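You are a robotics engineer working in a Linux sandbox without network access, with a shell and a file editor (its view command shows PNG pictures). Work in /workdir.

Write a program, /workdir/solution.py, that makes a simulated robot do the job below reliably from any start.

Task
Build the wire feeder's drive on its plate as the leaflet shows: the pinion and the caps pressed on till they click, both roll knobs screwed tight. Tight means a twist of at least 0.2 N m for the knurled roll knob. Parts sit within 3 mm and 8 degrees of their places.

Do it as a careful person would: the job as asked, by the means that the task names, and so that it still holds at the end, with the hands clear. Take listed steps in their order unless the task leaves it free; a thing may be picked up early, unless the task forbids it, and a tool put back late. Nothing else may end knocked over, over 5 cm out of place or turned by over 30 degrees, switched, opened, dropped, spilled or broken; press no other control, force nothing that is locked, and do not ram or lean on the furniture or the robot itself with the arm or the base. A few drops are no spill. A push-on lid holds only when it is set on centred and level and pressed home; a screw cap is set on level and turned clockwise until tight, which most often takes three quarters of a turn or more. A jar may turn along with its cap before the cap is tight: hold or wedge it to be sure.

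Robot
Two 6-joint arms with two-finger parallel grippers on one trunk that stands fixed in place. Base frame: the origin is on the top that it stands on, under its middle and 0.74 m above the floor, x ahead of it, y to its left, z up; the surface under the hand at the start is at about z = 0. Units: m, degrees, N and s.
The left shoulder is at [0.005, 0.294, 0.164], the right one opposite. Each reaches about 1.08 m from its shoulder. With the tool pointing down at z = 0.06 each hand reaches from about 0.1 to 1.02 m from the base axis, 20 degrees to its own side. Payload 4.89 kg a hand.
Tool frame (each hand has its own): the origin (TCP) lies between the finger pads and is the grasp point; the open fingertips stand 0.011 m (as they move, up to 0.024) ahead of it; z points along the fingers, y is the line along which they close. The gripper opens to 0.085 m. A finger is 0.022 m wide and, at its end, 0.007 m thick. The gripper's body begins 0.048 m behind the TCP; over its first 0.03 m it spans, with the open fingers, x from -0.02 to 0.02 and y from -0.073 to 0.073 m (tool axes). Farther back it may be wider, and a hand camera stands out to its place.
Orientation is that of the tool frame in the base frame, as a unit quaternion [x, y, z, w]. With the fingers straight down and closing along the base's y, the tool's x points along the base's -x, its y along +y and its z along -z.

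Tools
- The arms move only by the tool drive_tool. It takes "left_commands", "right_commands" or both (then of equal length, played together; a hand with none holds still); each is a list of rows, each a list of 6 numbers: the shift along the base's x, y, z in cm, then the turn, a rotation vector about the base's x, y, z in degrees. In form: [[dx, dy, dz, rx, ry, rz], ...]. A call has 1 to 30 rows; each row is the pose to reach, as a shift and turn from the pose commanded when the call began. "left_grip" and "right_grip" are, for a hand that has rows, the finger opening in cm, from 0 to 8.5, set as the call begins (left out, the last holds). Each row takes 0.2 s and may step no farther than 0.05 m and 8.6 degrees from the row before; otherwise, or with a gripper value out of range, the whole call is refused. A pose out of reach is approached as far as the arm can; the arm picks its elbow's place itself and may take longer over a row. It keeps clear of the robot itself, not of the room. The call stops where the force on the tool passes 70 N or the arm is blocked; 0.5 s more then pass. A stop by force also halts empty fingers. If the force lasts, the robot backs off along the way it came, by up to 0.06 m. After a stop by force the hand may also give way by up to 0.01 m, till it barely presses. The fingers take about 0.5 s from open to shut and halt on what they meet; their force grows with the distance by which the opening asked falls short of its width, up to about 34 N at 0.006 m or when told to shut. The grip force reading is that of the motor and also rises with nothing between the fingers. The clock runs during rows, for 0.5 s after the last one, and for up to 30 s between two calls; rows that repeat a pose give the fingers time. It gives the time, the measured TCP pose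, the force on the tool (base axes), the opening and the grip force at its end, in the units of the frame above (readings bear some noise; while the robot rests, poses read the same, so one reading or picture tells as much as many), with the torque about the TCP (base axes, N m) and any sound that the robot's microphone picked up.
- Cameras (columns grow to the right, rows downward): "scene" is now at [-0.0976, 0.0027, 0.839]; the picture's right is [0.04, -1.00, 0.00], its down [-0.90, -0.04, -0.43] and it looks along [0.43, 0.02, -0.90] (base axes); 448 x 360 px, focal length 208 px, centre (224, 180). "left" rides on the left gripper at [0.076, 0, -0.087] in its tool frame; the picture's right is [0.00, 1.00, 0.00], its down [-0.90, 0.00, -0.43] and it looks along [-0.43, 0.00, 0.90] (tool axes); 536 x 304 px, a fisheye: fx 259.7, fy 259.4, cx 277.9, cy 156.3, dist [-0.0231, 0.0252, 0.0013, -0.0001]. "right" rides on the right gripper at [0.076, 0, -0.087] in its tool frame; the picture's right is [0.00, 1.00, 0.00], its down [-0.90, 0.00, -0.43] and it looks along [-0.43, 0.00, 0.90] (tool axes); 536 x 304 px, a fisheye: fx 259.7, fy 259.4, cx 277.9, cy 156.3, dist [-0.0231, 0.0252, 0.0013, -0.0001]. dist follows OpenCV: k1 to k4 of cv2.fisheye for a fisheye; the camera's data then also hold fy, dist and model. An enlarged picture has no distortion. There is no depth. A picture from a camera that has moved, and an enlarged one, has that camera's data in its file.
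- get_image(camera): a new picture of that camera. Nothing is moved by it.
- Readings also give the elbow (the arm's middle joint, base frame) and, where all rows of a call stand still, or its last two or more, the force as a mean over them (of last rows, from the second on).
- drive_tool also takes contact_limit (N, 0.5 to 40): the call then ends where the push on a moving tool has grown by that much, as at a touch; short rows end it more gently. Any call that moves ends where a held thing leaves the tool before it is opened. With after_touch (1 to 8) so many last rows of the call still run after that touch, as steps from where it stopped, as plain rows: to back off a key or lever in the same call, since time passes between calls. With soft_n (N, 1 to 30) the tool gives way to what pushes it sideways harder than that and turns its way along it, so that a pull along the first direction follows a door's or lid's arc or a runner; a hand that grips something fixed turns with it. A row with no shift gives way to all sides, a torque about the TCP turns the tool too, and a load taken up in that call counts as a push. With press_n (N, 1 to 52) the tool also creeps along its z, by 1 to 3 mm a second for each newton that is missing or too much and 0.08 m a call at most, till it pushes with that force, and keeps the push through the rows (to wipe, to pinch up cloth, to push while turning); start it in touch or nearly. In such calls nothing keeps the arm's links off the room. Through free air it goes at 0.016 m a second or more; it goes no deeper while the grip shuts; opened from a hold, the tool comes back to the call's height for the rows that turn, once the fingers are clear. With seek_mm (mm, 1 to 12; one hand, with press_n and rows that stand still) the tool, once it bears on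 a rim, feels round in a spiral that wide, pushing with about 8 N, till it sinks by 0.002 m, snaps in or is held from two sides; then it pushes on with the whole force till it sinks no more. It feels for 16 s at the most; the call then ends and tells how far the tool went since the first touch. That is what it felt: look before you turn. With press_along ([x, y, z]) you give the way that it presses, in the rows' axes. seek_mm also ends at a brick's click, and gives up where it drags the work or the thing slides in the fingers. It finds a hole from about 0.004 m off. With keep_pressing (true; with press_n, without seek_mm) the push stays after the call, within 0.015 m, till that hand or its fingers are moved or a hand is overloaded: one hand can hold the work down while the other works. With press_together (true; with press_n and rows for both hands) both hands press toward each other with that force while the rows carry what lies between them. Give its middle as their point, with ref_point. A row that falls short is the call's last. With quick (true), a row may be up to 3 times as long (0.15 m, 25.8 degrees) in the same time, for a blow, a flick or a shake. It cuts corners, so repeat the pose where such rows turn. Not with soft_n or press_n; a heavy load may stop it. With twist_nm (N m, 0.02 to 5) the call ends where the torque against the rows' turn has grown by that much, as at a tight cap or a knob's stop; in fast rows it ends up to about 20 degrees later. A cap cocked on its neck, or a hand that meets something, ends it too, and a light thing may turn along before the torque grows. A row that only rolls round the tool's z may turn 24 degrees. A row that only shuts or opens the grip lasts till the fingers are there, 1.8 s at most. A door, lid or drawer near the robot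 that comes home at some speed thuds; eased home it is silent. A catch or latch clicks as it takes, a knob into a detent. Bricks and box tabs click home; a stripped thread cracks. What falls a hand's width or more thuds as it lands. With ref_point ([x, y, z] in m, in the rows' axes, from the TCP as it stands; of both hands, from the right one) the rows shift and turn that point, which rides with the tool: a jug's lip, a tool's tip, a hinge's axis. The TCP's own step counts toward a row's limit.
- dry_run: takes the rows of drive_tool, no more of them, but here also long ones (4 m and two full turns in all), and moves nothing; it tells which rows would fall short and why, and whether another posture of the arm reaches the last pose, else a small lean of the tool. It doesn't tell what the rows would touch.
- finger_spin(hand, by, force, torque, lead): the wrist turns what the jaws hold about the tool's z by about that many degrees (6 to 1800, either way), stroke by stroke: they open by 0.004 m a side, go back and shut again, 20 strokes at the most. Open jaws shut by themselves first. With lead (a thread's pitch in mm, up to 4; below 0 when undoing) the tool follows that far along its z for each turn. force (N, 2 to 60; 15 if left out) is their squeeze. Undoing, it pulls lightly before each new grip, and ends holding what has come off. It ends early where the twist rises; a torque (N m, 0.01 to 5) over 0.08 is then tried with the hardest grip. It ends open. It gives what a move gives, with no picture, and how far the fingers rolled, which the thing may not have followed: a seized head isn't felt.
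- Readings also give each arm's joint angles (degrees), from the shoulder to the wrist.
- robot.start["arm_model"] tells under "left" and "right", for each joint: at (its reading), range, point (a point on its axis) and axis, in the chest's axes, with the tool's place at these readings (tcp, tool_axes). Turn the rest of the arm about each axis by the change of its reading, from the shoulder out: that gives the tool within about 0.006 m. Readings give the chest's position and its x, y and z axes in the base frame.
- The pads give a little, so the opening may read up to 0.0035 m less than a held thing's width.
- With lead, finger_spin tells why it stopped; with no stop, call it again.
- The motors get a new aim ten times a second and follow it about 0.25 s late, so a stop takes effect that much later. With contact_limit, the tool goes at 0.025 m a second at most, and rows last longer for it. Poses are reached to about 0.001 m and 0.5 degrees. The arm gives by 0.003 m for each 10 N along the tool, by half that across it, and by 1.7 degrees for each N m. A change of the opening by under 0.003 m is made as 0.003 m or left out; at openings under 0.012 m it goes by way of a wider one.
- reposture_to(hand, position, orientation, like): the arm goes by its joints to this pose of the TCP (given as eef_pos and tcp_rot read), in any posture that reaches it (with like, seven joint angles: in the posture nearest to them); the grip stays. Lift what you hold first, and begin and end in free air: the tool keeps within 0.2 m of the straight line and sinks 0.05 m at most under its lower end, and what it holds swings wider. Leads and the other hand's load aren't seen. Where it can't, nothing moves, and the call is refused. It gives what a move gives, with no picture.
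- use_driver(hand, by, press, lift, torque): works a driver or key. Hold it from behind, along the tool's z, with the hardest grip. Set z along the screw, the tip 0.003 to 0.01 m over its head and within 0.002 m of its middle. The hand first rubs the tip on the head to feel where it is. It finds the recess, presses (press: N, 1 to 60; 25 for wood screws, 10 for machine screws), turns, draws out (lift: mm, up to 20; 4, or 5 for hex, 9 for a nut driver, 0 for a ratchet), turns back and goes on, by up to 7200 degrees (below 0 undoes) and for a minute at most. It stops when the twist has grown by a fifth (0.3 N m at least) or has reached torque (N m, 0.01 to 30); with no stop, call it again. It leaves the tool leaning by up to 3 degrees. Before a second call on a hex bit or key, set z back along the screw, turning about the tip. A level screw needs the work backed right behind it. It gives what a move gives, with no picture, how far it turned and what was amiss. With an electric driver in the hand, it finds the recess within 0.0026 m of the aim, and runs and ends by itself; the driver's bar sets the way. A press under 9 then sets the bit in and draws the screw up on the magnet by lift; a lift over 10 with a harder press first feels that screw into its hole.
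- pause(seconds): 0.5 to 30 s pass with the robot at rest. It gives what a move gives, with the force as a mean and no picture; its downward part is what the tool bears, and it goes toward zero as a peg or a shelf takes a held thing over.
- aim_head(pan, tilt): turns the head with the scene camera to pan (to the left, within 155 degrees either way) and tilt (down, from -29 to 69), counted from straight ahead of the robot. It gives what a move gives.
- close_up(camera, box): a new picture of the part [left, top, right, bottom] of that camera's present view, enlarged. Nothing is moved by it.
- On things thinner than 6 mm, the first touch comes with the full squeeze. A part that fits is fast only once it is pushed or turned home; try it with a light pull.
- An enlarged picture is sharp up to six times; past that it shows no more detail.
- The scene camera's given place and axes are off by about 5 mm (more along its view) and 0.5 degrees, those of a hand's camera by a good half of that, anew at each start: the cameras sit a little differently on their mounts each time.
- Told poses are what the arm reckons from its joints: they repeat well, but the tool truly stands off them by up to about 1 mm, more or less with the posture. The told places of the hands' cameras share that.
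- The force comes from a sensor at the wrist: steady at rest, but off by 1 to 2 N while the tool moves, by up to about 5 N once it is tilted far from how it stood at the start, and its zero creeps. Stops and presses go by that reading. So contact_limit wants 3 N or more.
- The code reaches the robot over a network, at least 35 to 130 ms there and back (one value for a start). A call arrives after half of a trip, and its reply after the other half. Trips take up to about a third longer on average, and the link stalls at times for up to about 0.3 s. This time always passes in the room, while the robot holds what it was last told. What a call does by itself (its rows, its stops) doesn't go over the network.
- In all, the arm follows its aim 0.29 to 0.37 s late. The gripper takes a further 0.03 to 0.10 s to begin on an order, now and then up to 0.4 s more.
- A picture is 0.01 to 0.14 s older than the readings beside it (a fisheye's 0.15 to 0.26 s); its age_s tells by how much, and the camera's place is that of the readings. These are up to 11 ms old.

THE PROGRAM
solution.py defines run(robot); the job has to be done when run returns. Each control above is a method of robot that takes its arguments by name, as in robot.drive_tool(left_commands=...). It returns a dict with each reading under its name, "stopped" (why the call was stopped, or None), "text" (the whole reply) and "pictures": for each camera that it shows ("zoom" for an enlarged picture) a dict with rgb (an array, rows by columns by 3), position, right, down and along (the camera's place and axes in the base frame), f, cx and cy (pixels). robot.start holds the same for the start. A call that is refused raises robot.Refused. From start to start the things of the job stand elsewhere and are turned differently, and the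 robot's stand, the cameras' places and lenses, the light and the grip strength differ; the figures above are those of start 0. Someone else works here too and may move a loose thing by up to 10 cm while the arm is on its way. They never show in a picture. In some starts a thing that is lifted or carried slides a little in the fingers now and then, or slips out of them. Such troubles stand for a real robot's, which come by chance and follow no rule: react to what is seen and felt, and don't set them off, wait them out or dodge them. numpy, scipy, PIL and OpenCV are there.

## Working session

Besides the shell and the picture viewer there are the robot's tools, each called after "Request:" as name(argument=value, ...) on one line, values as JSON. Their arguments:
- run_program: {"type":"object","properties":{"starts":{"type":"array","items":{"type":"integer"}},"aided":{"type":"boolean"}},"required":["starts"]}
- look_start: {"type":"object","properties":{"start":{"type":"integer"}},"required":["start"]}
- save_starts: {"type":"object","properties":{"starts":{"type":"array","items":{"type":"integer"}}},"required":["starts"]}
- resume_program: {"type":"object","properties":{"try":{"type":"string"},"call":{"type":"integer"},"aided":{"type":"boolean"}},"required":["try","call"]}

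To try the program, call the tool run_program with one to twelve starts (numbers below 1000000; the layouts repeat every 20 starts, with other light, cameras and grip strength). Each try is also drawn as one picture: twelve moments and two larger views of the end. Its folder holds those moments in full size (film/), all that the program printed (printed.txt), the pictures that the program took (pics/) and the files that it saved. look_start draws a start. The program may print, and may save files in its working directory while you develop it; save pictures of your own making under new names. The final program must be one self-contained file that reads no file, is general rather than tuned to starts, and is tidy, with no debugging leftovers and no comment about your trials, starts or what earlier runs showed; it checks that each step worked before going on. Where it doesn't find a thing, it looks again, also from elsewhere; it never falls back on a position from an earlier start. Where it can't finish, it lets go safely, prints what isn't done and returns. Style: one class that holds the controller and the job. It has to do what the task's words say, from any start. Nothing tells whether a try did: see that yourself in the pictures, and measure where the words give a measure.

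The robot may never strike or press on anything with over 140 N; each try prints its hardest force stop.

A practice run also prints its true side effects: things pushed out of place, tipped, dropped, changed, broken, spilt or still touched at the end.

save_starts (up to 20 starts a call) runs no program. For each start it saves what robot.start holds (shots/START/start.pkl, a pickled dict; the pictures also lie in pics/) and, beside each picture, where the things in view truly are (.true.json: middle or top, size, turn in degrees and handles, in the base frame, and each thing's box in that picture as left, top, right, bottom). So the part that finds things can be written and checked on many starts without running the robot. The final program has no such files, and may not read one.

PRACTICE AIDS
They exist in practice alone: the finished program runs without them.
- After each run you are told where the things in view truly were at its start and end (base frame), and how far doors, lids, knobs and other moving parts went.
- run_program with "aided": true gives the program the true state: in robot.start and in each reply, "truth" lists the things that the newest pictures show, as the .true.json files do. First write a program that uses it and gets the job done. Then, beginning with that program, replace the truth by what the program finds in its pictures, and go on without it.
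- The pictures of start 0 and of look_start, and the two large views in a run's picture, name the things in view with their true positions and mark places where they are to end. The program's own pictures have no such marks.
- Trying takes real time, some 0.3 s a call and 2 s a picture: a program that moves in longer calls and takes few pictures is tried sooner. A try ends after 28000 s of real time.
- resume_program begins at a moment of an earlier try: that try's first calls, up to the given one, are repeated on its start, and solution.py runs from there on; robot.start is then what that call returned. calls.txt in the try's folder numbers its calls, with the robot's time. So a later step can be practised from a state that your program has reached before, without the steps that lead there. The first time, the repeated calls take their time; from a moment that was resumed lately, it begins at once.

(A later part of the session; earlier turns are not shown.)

View /workdir/tmp/a.png

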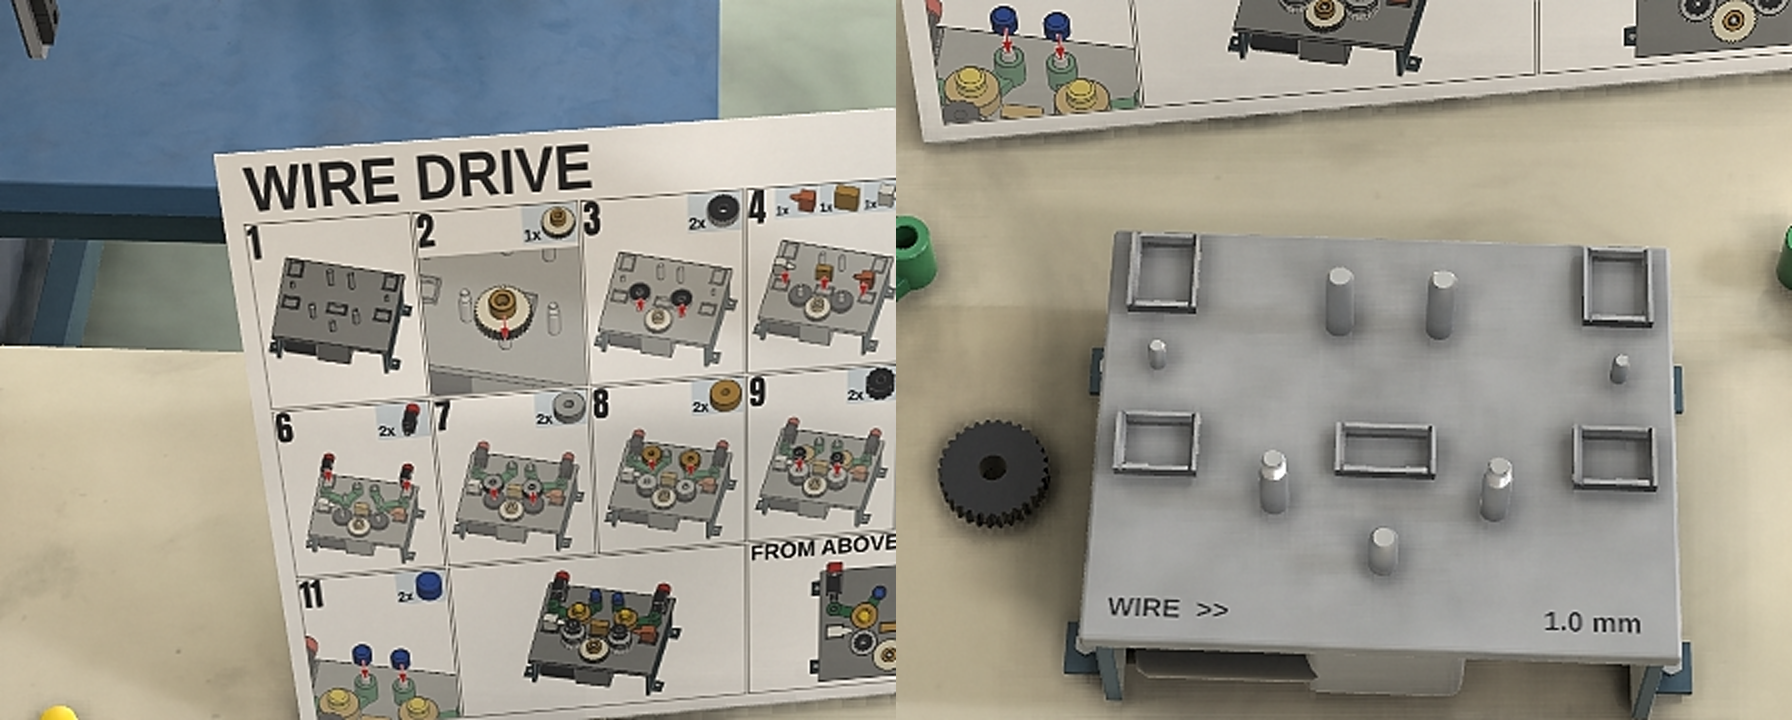

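View /workdir/runs/003_start5/film.png

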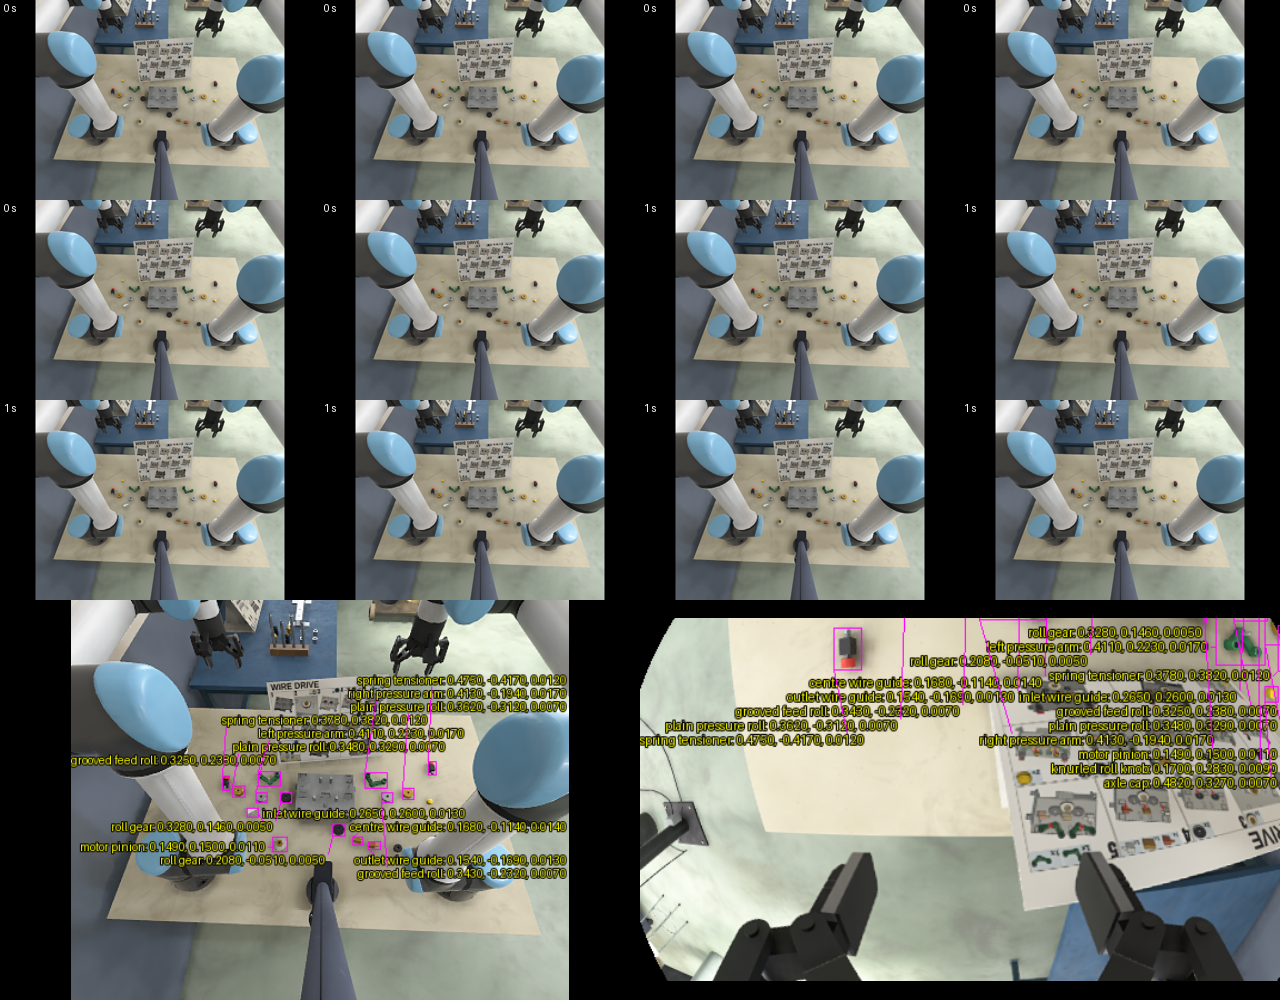

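```bash
cd /workdir; cat > dev.py <<'E'
import numpy as np, cv2, json, pickle
from scipy.spatial.transform import Rotation as Rot
DOWN=Rot.from_quat([0,1,0,0])
def yawrot(a): return Rot.from_euler('z',a,degrees=True)*DOWN
class Cam:
    def __init__(s,p):
        s.p=np.array(p['position'],float); s.R=np.array([p['right'],p['down'],p['along']],float)
        s.f=p['f']; s.fy=p.get('fy',p['f']); s.cx=p['cx']; s.cy=p['cy']
        s.k=np.array(p['dist']) if p.get('model')=='fisheye' else None
        s.rgb=p.get('rgb')
    def proj(s,P):
        q=(np.asarray(P,float)-s.p)@s.R.T
        x,y=q[...,0]/q[...,2],q[...,1]/q[...,2]
        if s.k is not None:
            r=np.hypot(x,y)+1e-12; t=np.arctan(r); k=s.k
            d=t*(1+k[0]*t**2+k[1]*t**4+k[2]*t**6+k[3]*t**8); x,y=x*d/r,y*d/r
        return np.stack([s.f*x+s.cx,s.fy*y+s.cy],-1)
    def ray(s,uv):
        uv=np.asarray(uv,float); x=(uv[...,0]-s.cx)/s.f; y=(uv[...,1]-s.cy)/s.fy
        if s.k is not None:
            d=np.hypot(x,y)+1e-12; t=d.copy(); k=s.k
            for _ in range(20): t=d/(1+k[0]*t**2+k[1]*t**4+k[2]*t**6+k[3]*t**8)
            x,y=x*np.tan(t)/d,y*np.tan(t)/d
        return np.stack([x,y,np.ones_like(x)],-1)@s.R
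    def hit(s,uv,z):
        r=s.ray(uv); return s.p+r*((z-s.p[2])/r[...,2])[...,None]
def load(path):
    p=json.load(open(path+'.json')); p['rgb']=cv2.imread(path+'.png')[...,::-1]; return Cam(p)
class Dev:
    def __init__(s,robot):
        s.r=robot; s.last=dict(robot.start); s.log=[]
    def pose(s,h): return np.array(s.last[h+'_eef_pos']),Rot.from_quat(s.last[h+'_tcp_rot'])
    def drive(s,h,rows,grip=None,**k):
        k[h+'_commands']=[[float(x) for x in r] for r in rows]
        if grip is not None: k[h+'_grip']=grip*100
        r=s.r.drive_tool(**k); s.last.update(r); return r
    def go(s,h,P,R=None,grip=None,step=0.04,hold=1,**k):
        for _ in range(3):
            p,r=s.pose(h); d=np.array(P)-p
            w=np.zeros(3) if R is None else (R*r.inv()).as_rotvec(degrees=True)
            n=int(np.ceil(max(np.linalg.norm(d)/step,np.linalg.norm(w)/8,1)))
            m=min(n,28)
            rows=[np.r_[d*100,w]*(i+1)/n for i in range(m)]
            out=s.drive(h,rows+[rows[-1]]*hold,grip,**k)
            if out['stopped']: print('stopped',out['stopped'])
            if m==n: return out
    def show(s,h,tag=''):
        l=s.last; print(tag,'t',l['time_s'],'p',l[h+'_eef_pos'],'q',l[h+'_tcp_rot'],'F',l[h+'_ft_force'],'T',l[h+'_ft_torque'],'w',l[h+'_gripper_width'],l[h+'_gripper_force'],l['stopped'])
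    def pic(s,c): return Cam(s.r.get_image(camera=c)['pictures'][c])
    def zoom(s,c,box): return Cam(s.r.close_up(camera=c,box=[int(round(b)) for b in box])['pictures']['zoom'])
    def handcam(s,h):
        p0=s.r.start['pictures'][h]; P0=np.array(s.r.start[h+'_eef_pos']); R0=Rot.from_quat(s.r.start[h+'_tcp_rot'])
        P,R=s.pose(h); D=R*R0.inv(); q=dict(p0); q['position']=P+D.apply(np.array(p0['position'])-P0)
        for a in ('right','down','along'): q[a]=D.apply(p0[a])
        return Cam(q)
    def zoom_at(s,h,X,z=4):
        u,v=s.handcam(h).proj(X); w,hh=268/z,152/z
        return s.zoom(h,[u-w,v-hh,u+w,v+hh])
E
python3 - <<'E'
import sys; sys.path.insert(0,'/workdir')
from dev import *
c=load('runs/003_start5/pics/002_zoom')
print(c.hit([(925-896)/2,142/2],0), c.hit([447,86/2],0))
for z in (0.04,0.05,0.06):
  print(z,c.hit([[(1115-896)/2,232/2],[(1668-896)/2,247/2],[(1682-896)/2,658/2],[(1082-896)/2,640/2]],z).round(4))
E
cat > solution.py <<'E'
import os,sys
def run(robot):
    print(os.getcwd(), os.listdir('.'))
    try:
        print(os.listdir('/workdir'))
    except Exception as e: print(e)
    import dev
E
```

```text
[4.84535945e-01 1.88722740e-01 1.11022302e-16] [ 0.52446455 -0.16656045  0.        ]
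0.04 [[ 0.418   0.1028  0.04  ]
 [ 0.4183 -0.1084  0.04  ]
 [ 0.2484 -0.1087  0.04  ]
 [ 0.2482  0.102   0.04  ]]
0.05 [[ 0.4116  0.1015  0.05  ]
 [ 0.4119 -0.107   0.05  ]
 [ 0.2441 -0.1073  0.05  ]
 [ 0.2439  0.1007  0.05  ]]
0.06 [[ 0.4051  0.1003  0.06  ]
 [ 0.4054 -0.1056  0.06  ]
 [ 0.2398 -0.1059  0.06  ]
 [ 0.2396  0.0995  0.06  ]]
```

Request:
run_program(starts=[5])

```text
start 5: the program crashed; ended at 0 s after 0 calls; force stops 0; side effects: none; picture: runs/004_start5/film.png
truly, at the start (base frame, m): centre wire guide middle [0.168, -0.114, 0.014], turned -102.0 degrees; inlet wire guide middle [0.265, 0.26, 0.013], turned -52.0 degrees; outlet wire guide middle [0.154, -0.169, 0.013], turned -94.0 degrees; roll gear middle [0.328, 0.146, 0.005], turned -97.0 degrees; grooved feed roll middle [0.325, 0.238, 0.007], turned -102.0 degrees; plain pressure roll middle [0.348, 0.329, 0.007], turned -70.0 degrees; left pressure arm middle [0.411, 0.223, 0.017], turned -103.0 degrees; spring tensioner middle [0.378, 0.382, 0.012], turned -86.0 degrees; roll gear middle [0.208, -0.051, 0.005], turned -81.0 degrees; grooved feed roll middle [0.343, -0.232, 0.007], turned -86.0 degrees; plain pressure roll middle [0.362, -0.312, 0.007], turned -80.0 degrees; right pressure arm middle [0.413, -0.194, 0.017], turned -94.0 degrees; spring tensioner middle [0.475, -0.417, 0.012], turned -91.0 degrees; motor pinion middle [0.149, 0.15, 0.011], turned -69.0 degrees; knurled roll knob middle [0.17, 0.283, 0.009], turned -118.0 degrees; axle cap middle [0.482, 0.327, 0.007], turned -104.0 degrees
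truly, at the end (base frame, m): centre wire guide middle [0.168, -0.114, 0.014], turned -102.0 degrees; inlet wire guide middle [0.265, 0.26, 0.013], turned -52.0 degrees; outlet wire guide middle [0.154, -0.169, 0.013], turned -94.0 degrees; roll gear middle [0.328, 0.146, 0.005], turned -97.0 degrees; grooved feed roll middle [0.325, 0.238, 0.007], turned -102.0 degrees; plain pressure roll middle [0.348, 0.329, 0.007], turned -70.0 degrees; left pressure arm middle [0.411, 0.223, 0.017], turned -103.0 degrees; spring tensioner middle [0.378, 0.382, 0.012], turned -86.0 degrees; roll gear middle [0.208, -0.051, 0.005], turned -81.0 degrees; grooved feed roll middle [0.343, -0.232, 0.007], turned -86.0 degrees; plain pressure roll middle [0.362, -0.312, 0.007], turned -80.0 degrees; right pressure arm middle [0.413, -0.194, 0.017], turned -94.0 degrees; spring tensioner middle [0.475, -0.417, 0.012], turned -91.0 degrees; motor pinion middle [0.149, 0.15, 0.011], turned -69.0 degrees; knurled roll knob middle [0.17, 0.283, 0.009], turned -118.0 degrees; axle cap middle [0.482, 0.327, 0.007], turned -104.0 degrees
/workdir/runs/004_start5 ['.link', 'solution.py', 'printed.txt', 'pics']
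['shots', 'solution.py', 'tmp', 'dev.py', 'pics', 'start0', 'runs']
Traceback (most recent call last):
  File "solution.py", line 7, in run
    import dev
ModuleNotFoundError: No module named 'dev'
```

```bash
cd /workdir; cat > solution.py <<'E'
import sys; sys.path.insert(0,'/workdir')
from dev import *
def run(robot):
    d=Dev(robot)
    d.go('right',[0.5,-0.45,0.36])
    d.go('left',[0.42,0.3,0.40]);d.show('left')
    R=Rot.from_euler('y',-25,degrees=True)*DOWN
    d.go('left',[0.42,0.02,0.30],R);d.show('left')
    d.pic('left')
    for u in (150,278,406):
        for v in (50,120,190):
            d.zoom('left',[u-70,v-40,u+70,v+40])
E
```

```text
(no output)
```

Request:
run_program(starts=[5], aided=true)

```text
start 5: the program ran to its end; ended at 7 s after 13 calls; force stops 0; side effects: none; picture: runs/005_start5/film.png
truly, at the start (base frame, m): centre wire guide middle [0.168, -0.114, 0.014], turned -102.0 degrees; inlet wire guide middle [0.265, 0.26, 0.013], turned -52.0 degrees; outlet wire guide middle [0.154, -0.169, 0.013], turned -94.0 degrees; roll gear middle [0.328, 0.146, 0.005], turned -97.0 degrees; grooved feed roll middle [0.325, 0.238, 0.007], turned -102.0 degrees; plain pressure roll middle [0.348, 0.329, 0.007], turned -70.0 degrees; left pressure arm middle [0.411, 0.223, 0.017], turned -103.0 degrees; spring tensioner middle [0.378, 0.382, 0.012], turned -86.0 degrees; roll gear middle [0.208, -0.051, 0.005], turned -81.0 degrees; grooved feed roll middle [0.343, -0.232, 0.007], turned -86.0 degrees; plain pressure roll middle [0.362, -0.312, 0.007], turned -80.0 degrees; right pressure arm middle [0.413, -0.194, 0.017], turned -94.0 degrees; spring tensioner middle [0.475, -0.417, 0.012], turned -91.0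 degrees; motor pinion middle [0.149, 0.15, 0.011], turned -69.0 degrees; knurled roll knob middle [0.17, 0.283, 0.009], turned -118.0 degrees; axle cap middle [0.482, 0.327, 0.007], turned -104.0 degrees
truly, at the end (base frame, m): centre wire guide middle [0.168, -0.114, 0.014], turned -102.0 degrees; inlet wire guide middle [0.265, 0.26, 0.013], turned -52.0 degrees; outlet wire guide middle [0.154, -0.169, 0.013], turned -94.0 degrees; roll gear middle [0.328, 0.146, 0.005], turned -97.0 degrees; grooved feed roll middle [0.325, 0.238, 0.007], turned -102.0 degrees; plain pressure roll middle [0.348, 0.329, 0.007], turned -70.0 degrees; left pressure arm middle [0.411, 0.223, 0.017], turned -103.0 degrees; spring tensioner middle [0.378, 0.382, 0.012], turned -86.0 degrees; roll gear middle [0.208, -0.051, 0.005], turned -81.0 degrees; grooved feed roll middle [0.343, -0.232, 0.007], turned -86.0 degrees; plain pressure roll middle [0.362, -0.312, 0.007], turned -80.0 degrees; right pressure arm middle [0.413, -0.194, 0.017], turned -94.0 degrees; spring tensioner middle [0.475, -0.417, 0.012], turned -91.0 degrees; motor pinion middle [0.149, 0.15, 0.011], turned -69.0 degrees; knurled roll knob middle [0.17, 0.283, 0.009], turned -118.0 degrees; axle cap middle [0.482, 0.327, 0.007], turned -104.0 degrees
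 t 4.4 p [0.4198, 0.3002, 0.3997] q [0.0, 1.0, 0.0, 0.0] F [0.1, 0.1, 0.5] T [0.0, 0.01, 0.0] w 0.0853 0.0 None
 t 6.9 p [0.42, 0.0197, 0.3] q [-0.001, 0.976, 0.001, 0.216] F [0.7, 1.0, -0.7] T [-0.15, 0.05, -0.06] w 0.0853 0.0 None
```

```bash
cd /workdir; ls runs/005_start5/pics; cat > sheet.py <<'E'
import sys,cv2,numpy as np,glob,os
def sheet(files,cols=3,scale=1,rot=False,out='/workdir/tmp/a.png',label=True):
    ims=[]
    for f in files:
        im=cv2.imread(f) if isinstance(f,str) else f
        if rot: im=np.ascontiguousarray(im[::-1,::-1])
        im=cv2.resize(im,None,fx=scale,fy=scale,interpolation=cv2.INTER_CUBIC if scale>=1 else cv2.INTER_AREA)
        if label and isinstance(f,str): cv2.putText(im,os.path.basename(f)[:-4],(3,14),0,0.45,(255,0,255),1)
        ims.append(im)
    H=max(i.shape[0] for i in ims);W=max(i.shape[1] for i in ims)
    rows=(len(ims)+cols-1)//cols
    o=np.zeros((rows*H,cols*W,3),np.uint8)
    for k,i in enumerate(ims): o[k//cols*H:k//cols*H+i.shape[0],k%cols*W:k%cols*W+i.shape[1]]=i
    cv2.imwrite(out,o)
if __name__=='__main__':
    import argparse
    a=argparse.ArgumentParser();a.add_argument('f',nargs='+');a.add_argument('-c',type=int,default=3);a.add_argument('-s',type=float,default=1);a.add_argument('-r',action='store_true');a.add_argument('-o',default='/workdir/tmp/a.png')
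    a=a.parse_args(); sheet(a.f,a.c,a.s,a.r,a.o)
E
P=runs/005_start5/pics; python3 sheet.py -r $P/{013,010,007,012,009,006,011,008,005}_zoom.png $P/004_left.png
```

```text
000_left.json
000_left.png
000_right.json
000_right.png
000_scene.json
000_scene.png
005_left.json
005_left.png
006_zoom.json
006_zoom.png
007_zoom.json
007_zoom.png
008_zoom.json
008_zoom.png
009_zoom.json
009_zoom.png
010_zoom.json
010_zoom.png
011_zoom.json
011_zoom.png
012_zoom.json
012_zoom.png
013_zoom.json
013_zoom.png
014_zoom.json
014_zoom.png[ WARN:0@0.083] global loadsave.cpp:275 findDecoder imread_('runs/005_start5/pics/005_zoom.png'): can't open/read file: check file path/integrity
Traceback (most recent call last):
  File "/workdir/sheet.py", line 18, in <module>
    a=a.parse_args(); sheet(a.f,a.c,a.s,a.r,a.o)
                      ~~~~~^^^^^^^^^^^^^^^^^^^^^
  File "/workdir/sheet.py", line 6, in sheet
    if rot: im=np.ascontiguousarray(im[::-1,::-1])
                                    ~~^^^^^^^^^^^
TypeError: 'NoneType' object is not subscriptable
```

View /workdir/tmp/a.png

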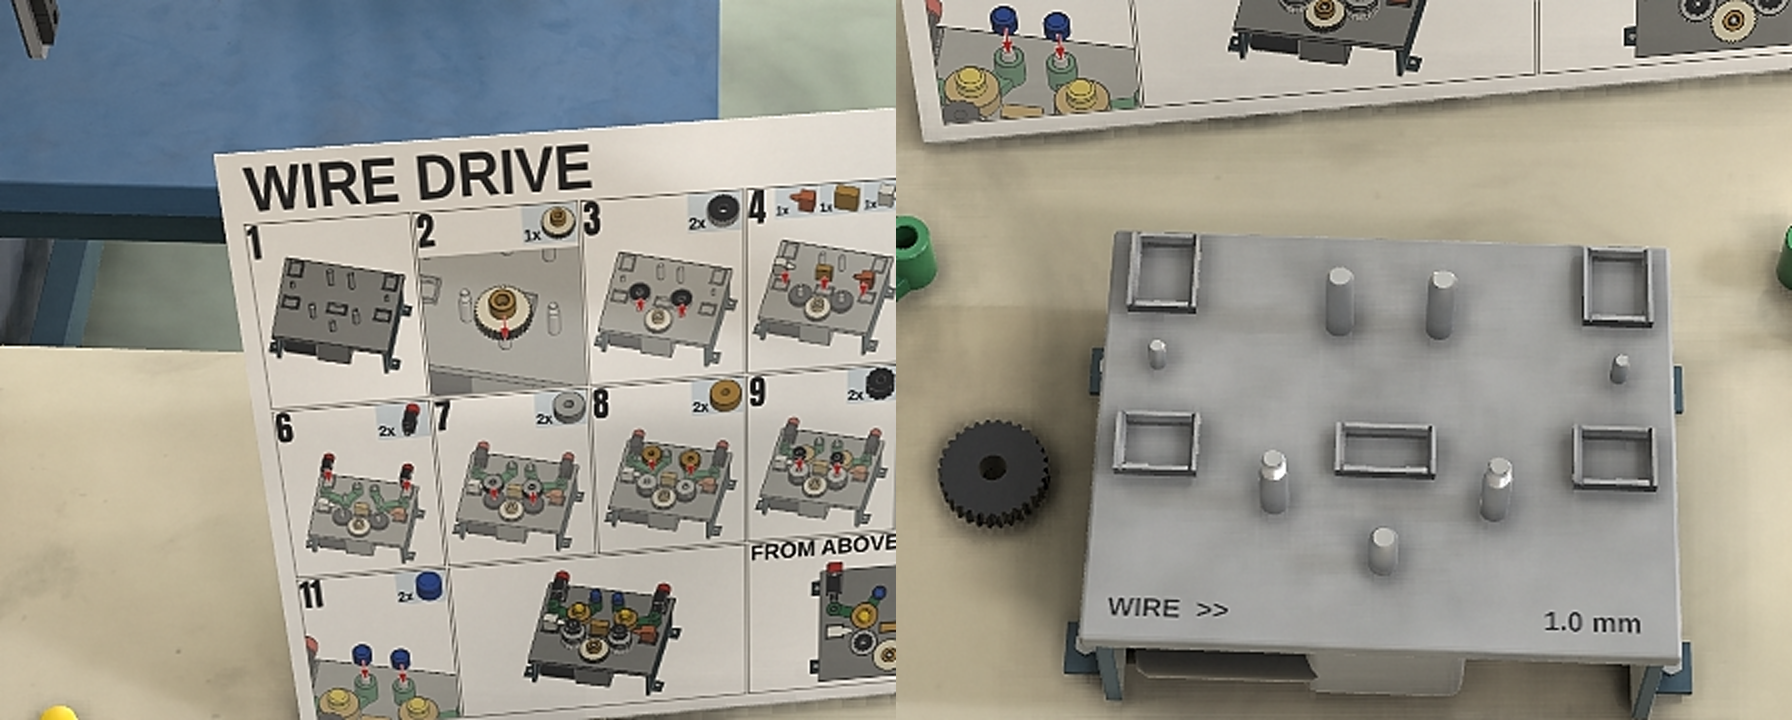

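```bash
cd /workdir; P=runs/005_start5/pics; python3 sheet.py -r $P/{014,011,008,013,010,007,012,009,006}_zoom.png $P/005_left.png
```

```text
(no output)
```

View /workdir/tmp/a.png

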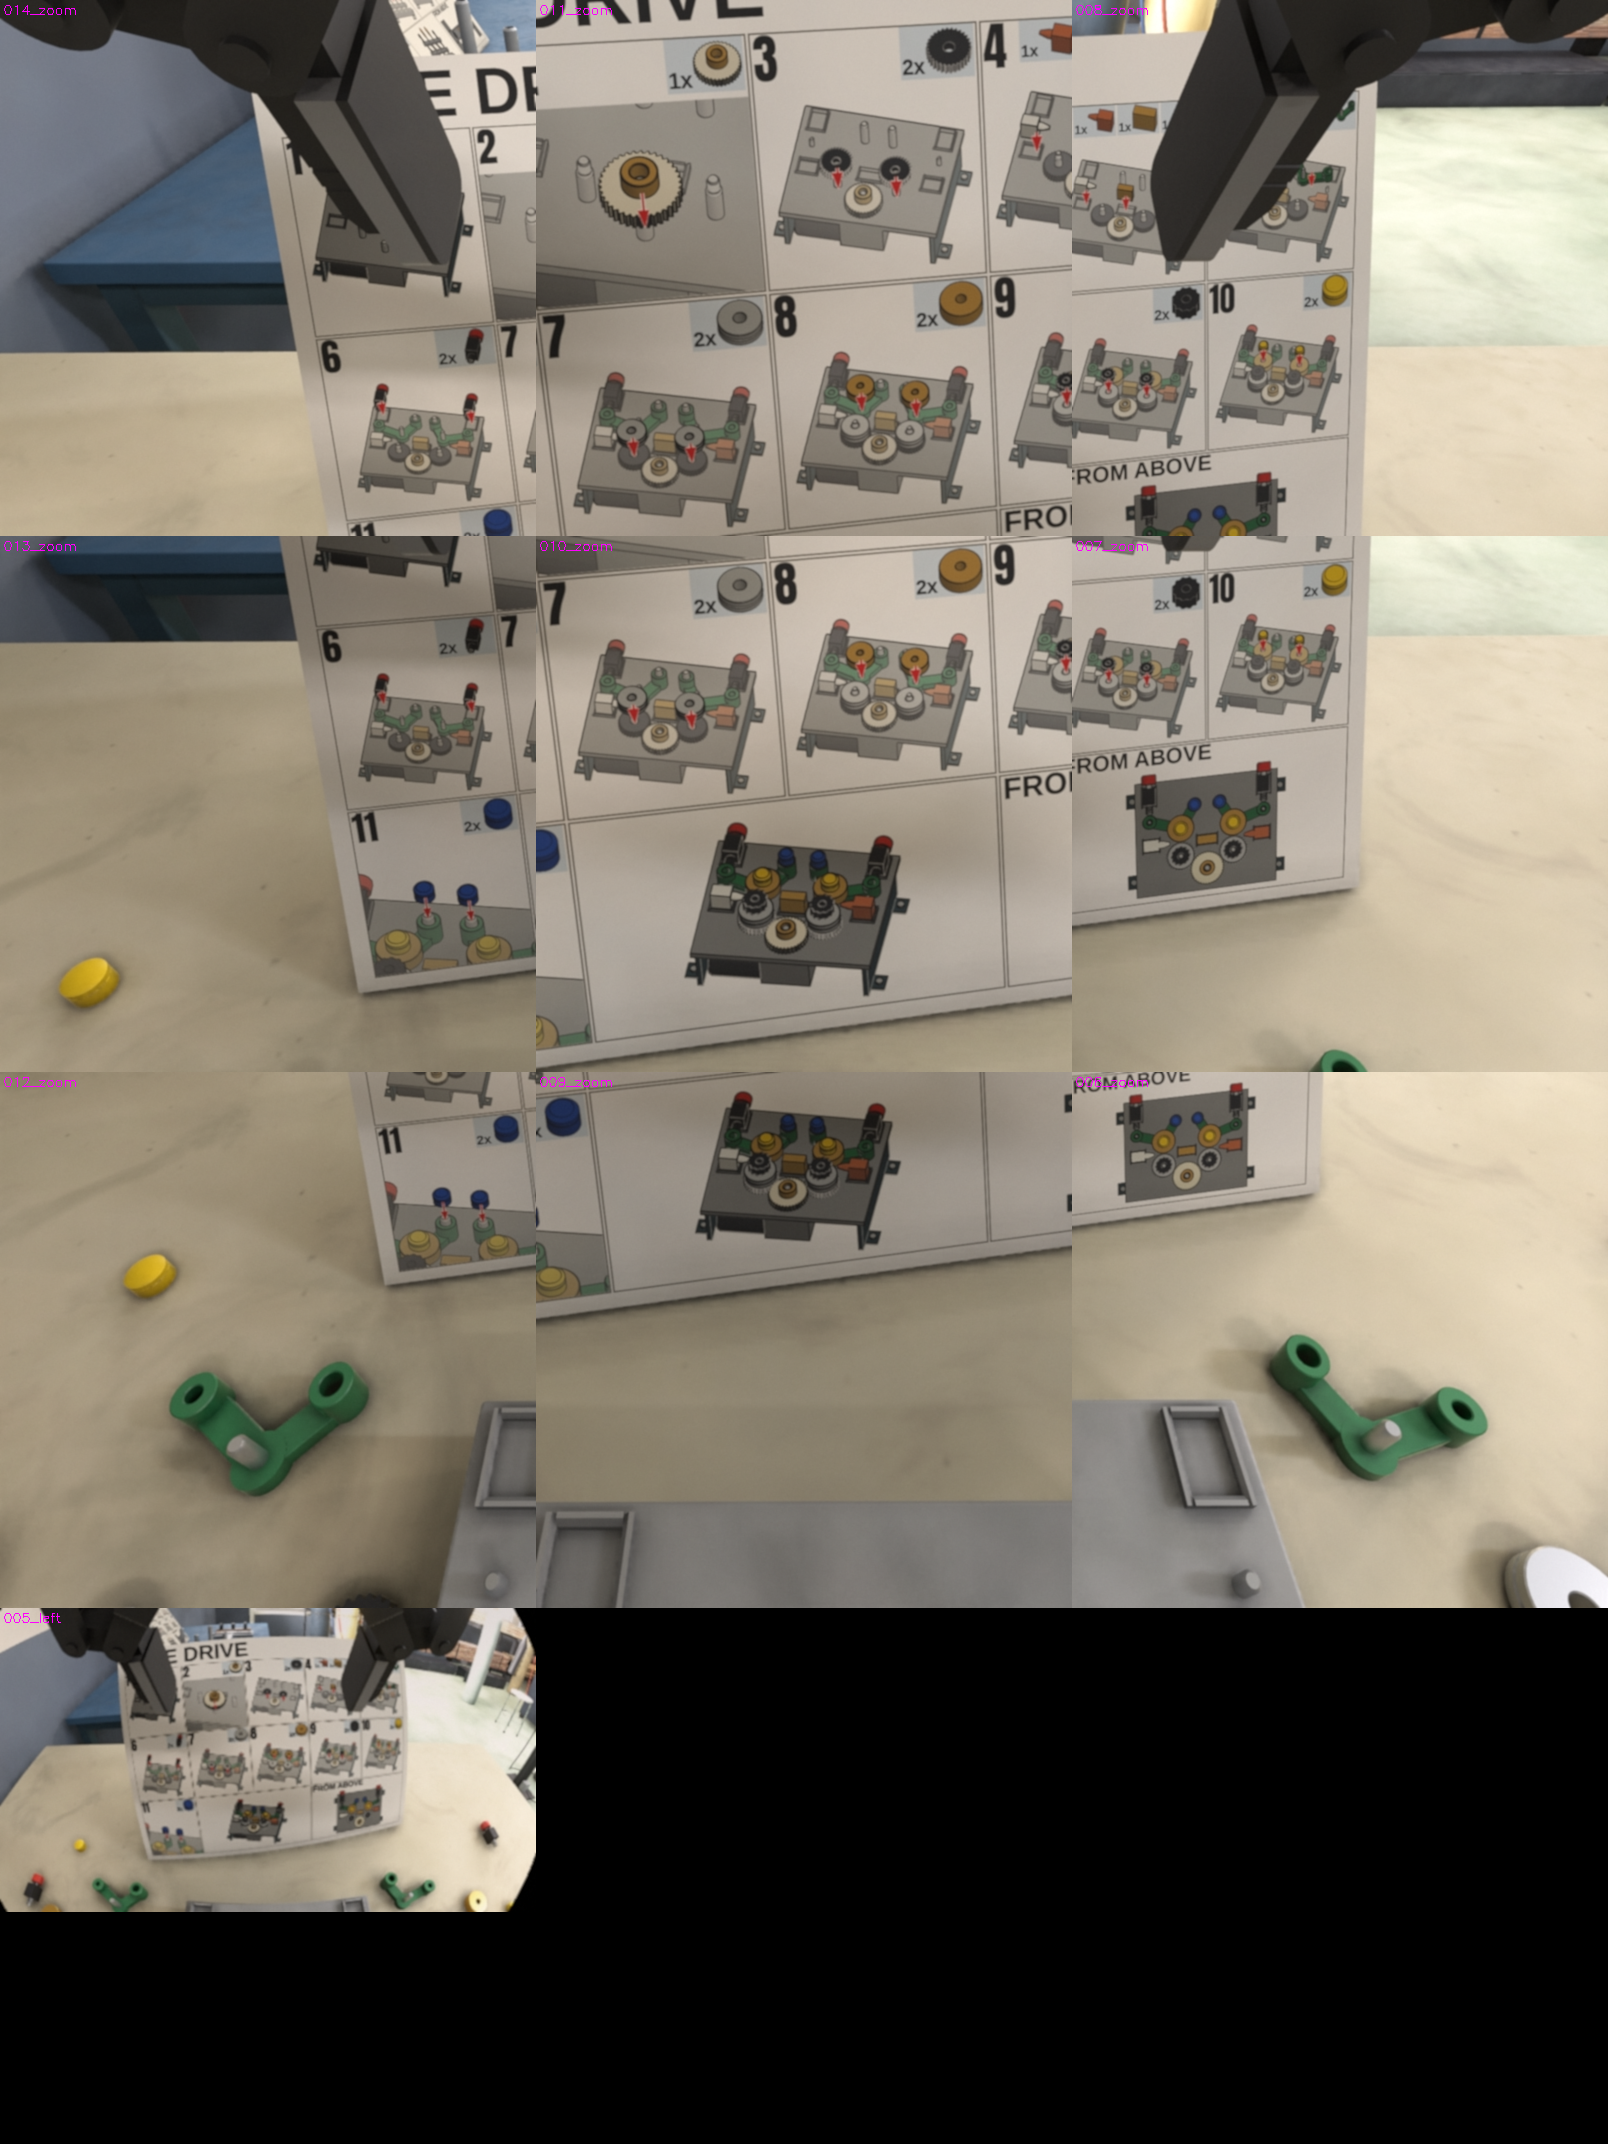

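```bash
cd /workdir; python3 - <<'E'
from dev import *
a=load('runs/005_start5/pics/005_left'); print(json.load(open('runs/005_start5/pics/007_zoom.json')))
s=load('runs/003_start5/pics/000_scene')
def tri(cs,uvs):
    A=np.zeros((3,3));b=np.zeros(3)
    for c,uv in zip(cs,uvs):
        r=c.ray(uv);r/=np.linalg.norm(r);M=np.eye(3)-np.outer(r,r);A+=M;b+=M@c.p
    return np.linalg.solve(A,b)
z=load('runs/003_start5/pics/001_zoom'); z2=load('runs/005_start5/pics/014_zoom')
print('top left',tri([z,z2],[(215/2,154/2),(535-247,535-68)]))
z=load('runs/003_start5/pics/002_zoom'); z2=load('runs/005_start5/pics/013_zoom')
print('bot left',tri([z,z2],[((925-896)/2,142/2),(535-360,535-(992-536))]))
z2=load('runs/005_start5/pics/012_zoom')
print('plate far left',tri([z,z2],[((1115-896)/2,232/2),(535-482,535-(1402-1072))]))
c=load('runs/003_start5/pics/000_scene')
E
python3 sheet.py -s 3 -c 1 shots/5/pics/000_scene.png; python3 -c "
import cv2
cv2.imwrite('/workdir/tmp/a.png',cv2.resize(cv2.imread('/workdir/shots/5/pics/000_scene.png')[120:260,100:380],None,fx=4,fy=4,interpolation=cv2.INTER_CUBIC))"
```

```text
{'position': [0.3137, 0.02, 0.3464], 'right': [-0.0026, 1.0, 0.0011], 'down': [0.6363, 0.0008, 0.7714], 'along': [0.7714, 0.0027, -0.6363], 'f': 693.9, 'cx': 693.3, 'cy': 395.4, 'age_s': 0.226}
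top left [0.63360486 0.21103719 0.26288143]
bot left [0.48021093 0.18712256 0.00518565]
plate far left [0.40158704 0.09961133 0.06561264]
```

View /workdir/tmp/a.png

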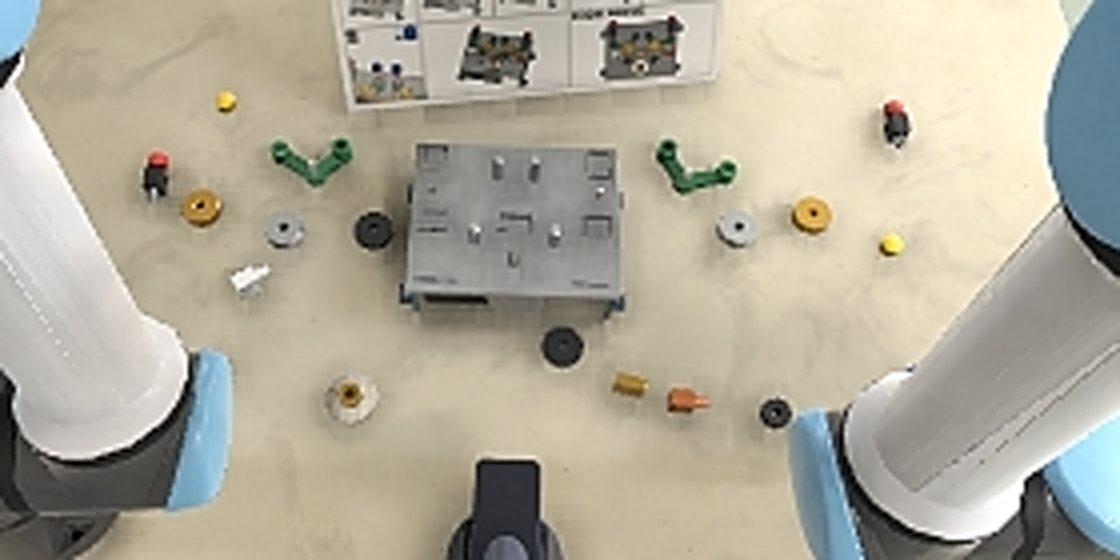

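```bash
cd /workdir; cat > solution.py <<'E'
import sys; sys.path.insert(0,'/workdir')
from dev import *
def run(robot):
    d=Dev(robot)
    d.go('right',[0.5,-0.45,0.36])
    d.go('left',[0.42,0.3,0.40])
    R=Rot.from_euler('y',-35,degrees=True)*DOWN
    d.go('left',[0.47,-0.08,0.33],R);d.show('left')
    d.pic('left')
    d.zoom_at('left',[0.62,-0.07,0.19],4)
    d.go('left',[0.47,-0.08,0.17],R);d.show('left')
    d.zoom_at('left',[0.535,-0.08,0.05],4)
    d.go('left',[0.47,0.06,0.2],R);d.show('left')
    d.zoom_at('left',[0.52,0.04,0.05],4)
    d.zoom_at('left',[0.55,0.15,0.13],4)
    # plate
    C=np.array([0.32,-0.003,0.066])
    for yaw in (0,60,-60):
        R=yawrot(yaw)
        d.go('left',C+[0,0,0.17]+R.apply([-0.03,0,0]),R); d.show('left')
        d.pic('left')
        for dx in (-0.04,0.04):
            for dy in (-0.055,0.055):
                d.zoom_at('left',C+[dx,dy,0],4)
    R=Rot.from_euler('y',-40,degrees=True)*DOWN
    d.go('left',[0.3,0,0.19],R); d.show('left')
    d.pic('left')
    for dy in (-0.06,0,0.06):
        d.zoom_at('left',C+[0,dy,0],3)
E
```

```text
(no output)
```

Request:
run_program(starts=[5], aided=true)

```text
start 5: the program crashed; ended at 16 s after 19 calls; force stops 0; side effects: none; picture: runs/006_start5/film.png
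truly, at the start (base frame, m): centre wire guide middle [0.168, -0.114, 0.014], turned -102.0 degrees; inlet wire guide middle [0.265, 0.26, 0.013], turned -52.0 degrees; outlet wire guide middle [0.154, -0.169, 0.013], turned -94.0 degrees; roll gear middle [0.328, 0.146, 0.005], turned -97.0 degrees; grooved feed roll middle [0.325, 0.238, 0.007], turned -102.0 degrees; plain pressure roll middle [0.348, 0.329, 0.007], turned -70.0 degrees; left pressure arm middle [0.411, 0.223, 0.017], turned -103.0 degrees; spring tensioner middle [0.378, 0.382, 0.012], turned -86.0 degrees; roll gear middle [0.208, -0.051, 0.005], turned -81.0 degrees; grooved feed roll middle [0.343, -0.232, 0.007], turned -86.0 degrees; plain pressure roll middle [0.362, -0.312, 0.007], turned -80.0 degrees; right pressure arm middle [0.413, -0.194, 0.017], turned -94.0 degrees; spring tensioner middle [0.475, -0.417, 0.012], turned -91.0 degrees; motor pinion middle [0.149, 0.15, 0.011], turned -69.0 degrees; knurled roll knob middle [0.17, 0.283, 0.009], turned -118.0 degrees; axle cap middle [0.482, 0.327, 0.007], turned -104.0 degrees
truly, at the end (base frame, m): centre wire guide middle [0.168, -0.114, 0.014], turned -102.0 degrees; inlet wire guide middle [0.265, 0.26, 0.013], turned -52.0 degrees; outlet wire guide middle [0.154, -0.169, 0.013], turned -94.0 degrees; roll gear middle [0.328, 0.146, 0.005], turned -97.0 degrees; grooved feed roll middle [0.325, 0.238, 0.007], turned -102.0 degrees; plain pressure roll middle [0.348, 0.329, 0.007], turned -70.0 degrees; left pressure arm middle [0.411, 0.223, 0.017], turned -103.0 degrees; spring tensioner middle [0.378, 0.382, 0.012], turned -86.0 degrees; roll gear middle [0.208, -0.051, 0.005], turned -81.0 degrees; grooved feed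 roll middle [0.343, -0.232, 0.007], turned -86.0 degrees; plain pressure roll middle [0.362, -0.312, 0.007], turned -80.0 degrees; right pressure arm middle [0.413, -0.194, 0.017], turned -94.0 degrees; spring tensioner middle [0.475, -0.417, 0.012], turned -91.0 degrees; motor pinion middle [0.149, 0.15, 0.011], turned -69.0 degrees; knurled roll knob middle [0.17, 0.283, 0.009], turned -118.0 degrees; axle cap middle [0.482, 0.327, 0.007], turned -104.0 degrees
 t 7.3 p [0.4696, -0.0801, 0.3306] q [0.0, 0.954, 0.002, 0.299] F [1.3, 0.4, -0.6] T [-0.1, 0.08, -0.06] w 0.0853 0.0 None
 t 9.3 p [0.4706, -0.0799, 0.1698] q [-0.002, 0.953, -0.002, 0.303] F [0.9, -0.2, -0.4] T [-0.01, 0.06, 0.02] w 0.0853 0.1 None
 t 11.1 p [0.4702, 0.06, 0.1994] q [0.002, 0.954, 0.0, 0.301] F [1.4, -1.0, -1.0] T [0.08, 0.05, 0.05] w 0.0853 0.0 None
 t 13.1 p [0.3497, -0.0026, 0.2365] q [-0.003, 1.0, -0.001, -0.001] F [0.4, -0.6, 0.0] T [0.11, 0.05, 0.02] w 0.0853 0.1 None
 t 15.9 p [0.3351, 0.0224, 0.236] q [-0.498, 0.867, 0.0, -0.001] F [0.0, 0.0, 0.3] T [0.02, -0.02, 0.01] w 0.0853 0.1 None
Traceback (most recent call last):
  File "solution.py", line 24, in run
    d.zoom_at('left',C+[dx,dy,0],4)
    ~~~~~~~~~^^^^^^^^^^^^^^^^^^^^^^
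  File "/workdir/dev.py", line 58, in zoom_at
    return s.zoom(h,[u-w,v-hh,u+w,v+hh])
           ~~~~~~^^^^^^^^^^^^^^^^^^^^^^^
  File "/workdir/dev.py", line 50, in zoom
    def zoom(s,c,box): return Cam(s.r.close_up(camera=c,box=[int(round(b)) for b in box])['pictures']['zoom'])
                                  ~~~~~~~~~~~~^^^^^^^^^^^^^^^^^^^^^^^^^^^^^^^^^^^^^^^^^^^
Refused: -17 is not a number from 0 to 304
```

```bash
cd /workdir; P=runs/006_start5/pics; ls $P/*.png; cat $P/006_zoom.json;  python3 sheet.py -r -c 2 -s 1.3 $P/{006,008,010,011}_zoom.png
```

```text
runs/006_start5/pics/000_left.png
runs/006_start5/pics/000_right.png
runs/006_start5/pics/000_scene.png
runs/006_start5/pics/005_left.png
runs/006_start5/pics/006_zoom.png
runs/006_start5/pics/008_zoom.png
runs/006_start5/pics/010_zoom.png
runs/006_start5/pics/011_zoom.png
runs/006_start5/pics/014_left.png
runs/006_start5/pics/015_zoom.png
runs/006_start5/pics/016_zoom.png
runs/006_start5/pics/017_zoom.png
runs/006_start5/pics/018_zoom.png
runs/006_start5/pics/020_left.png
{"position": [0.357, -0.0798, 0.3583], "right": [-0.0023, 1.0, 0.0026], "down": [0.4956, -0.0011, 0.8686], "along": [0.8686, 0.0033, -0.4956], "f": 999.8, "cx": 238.0, "cy": 317.9, "age_s": 0.219}
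```

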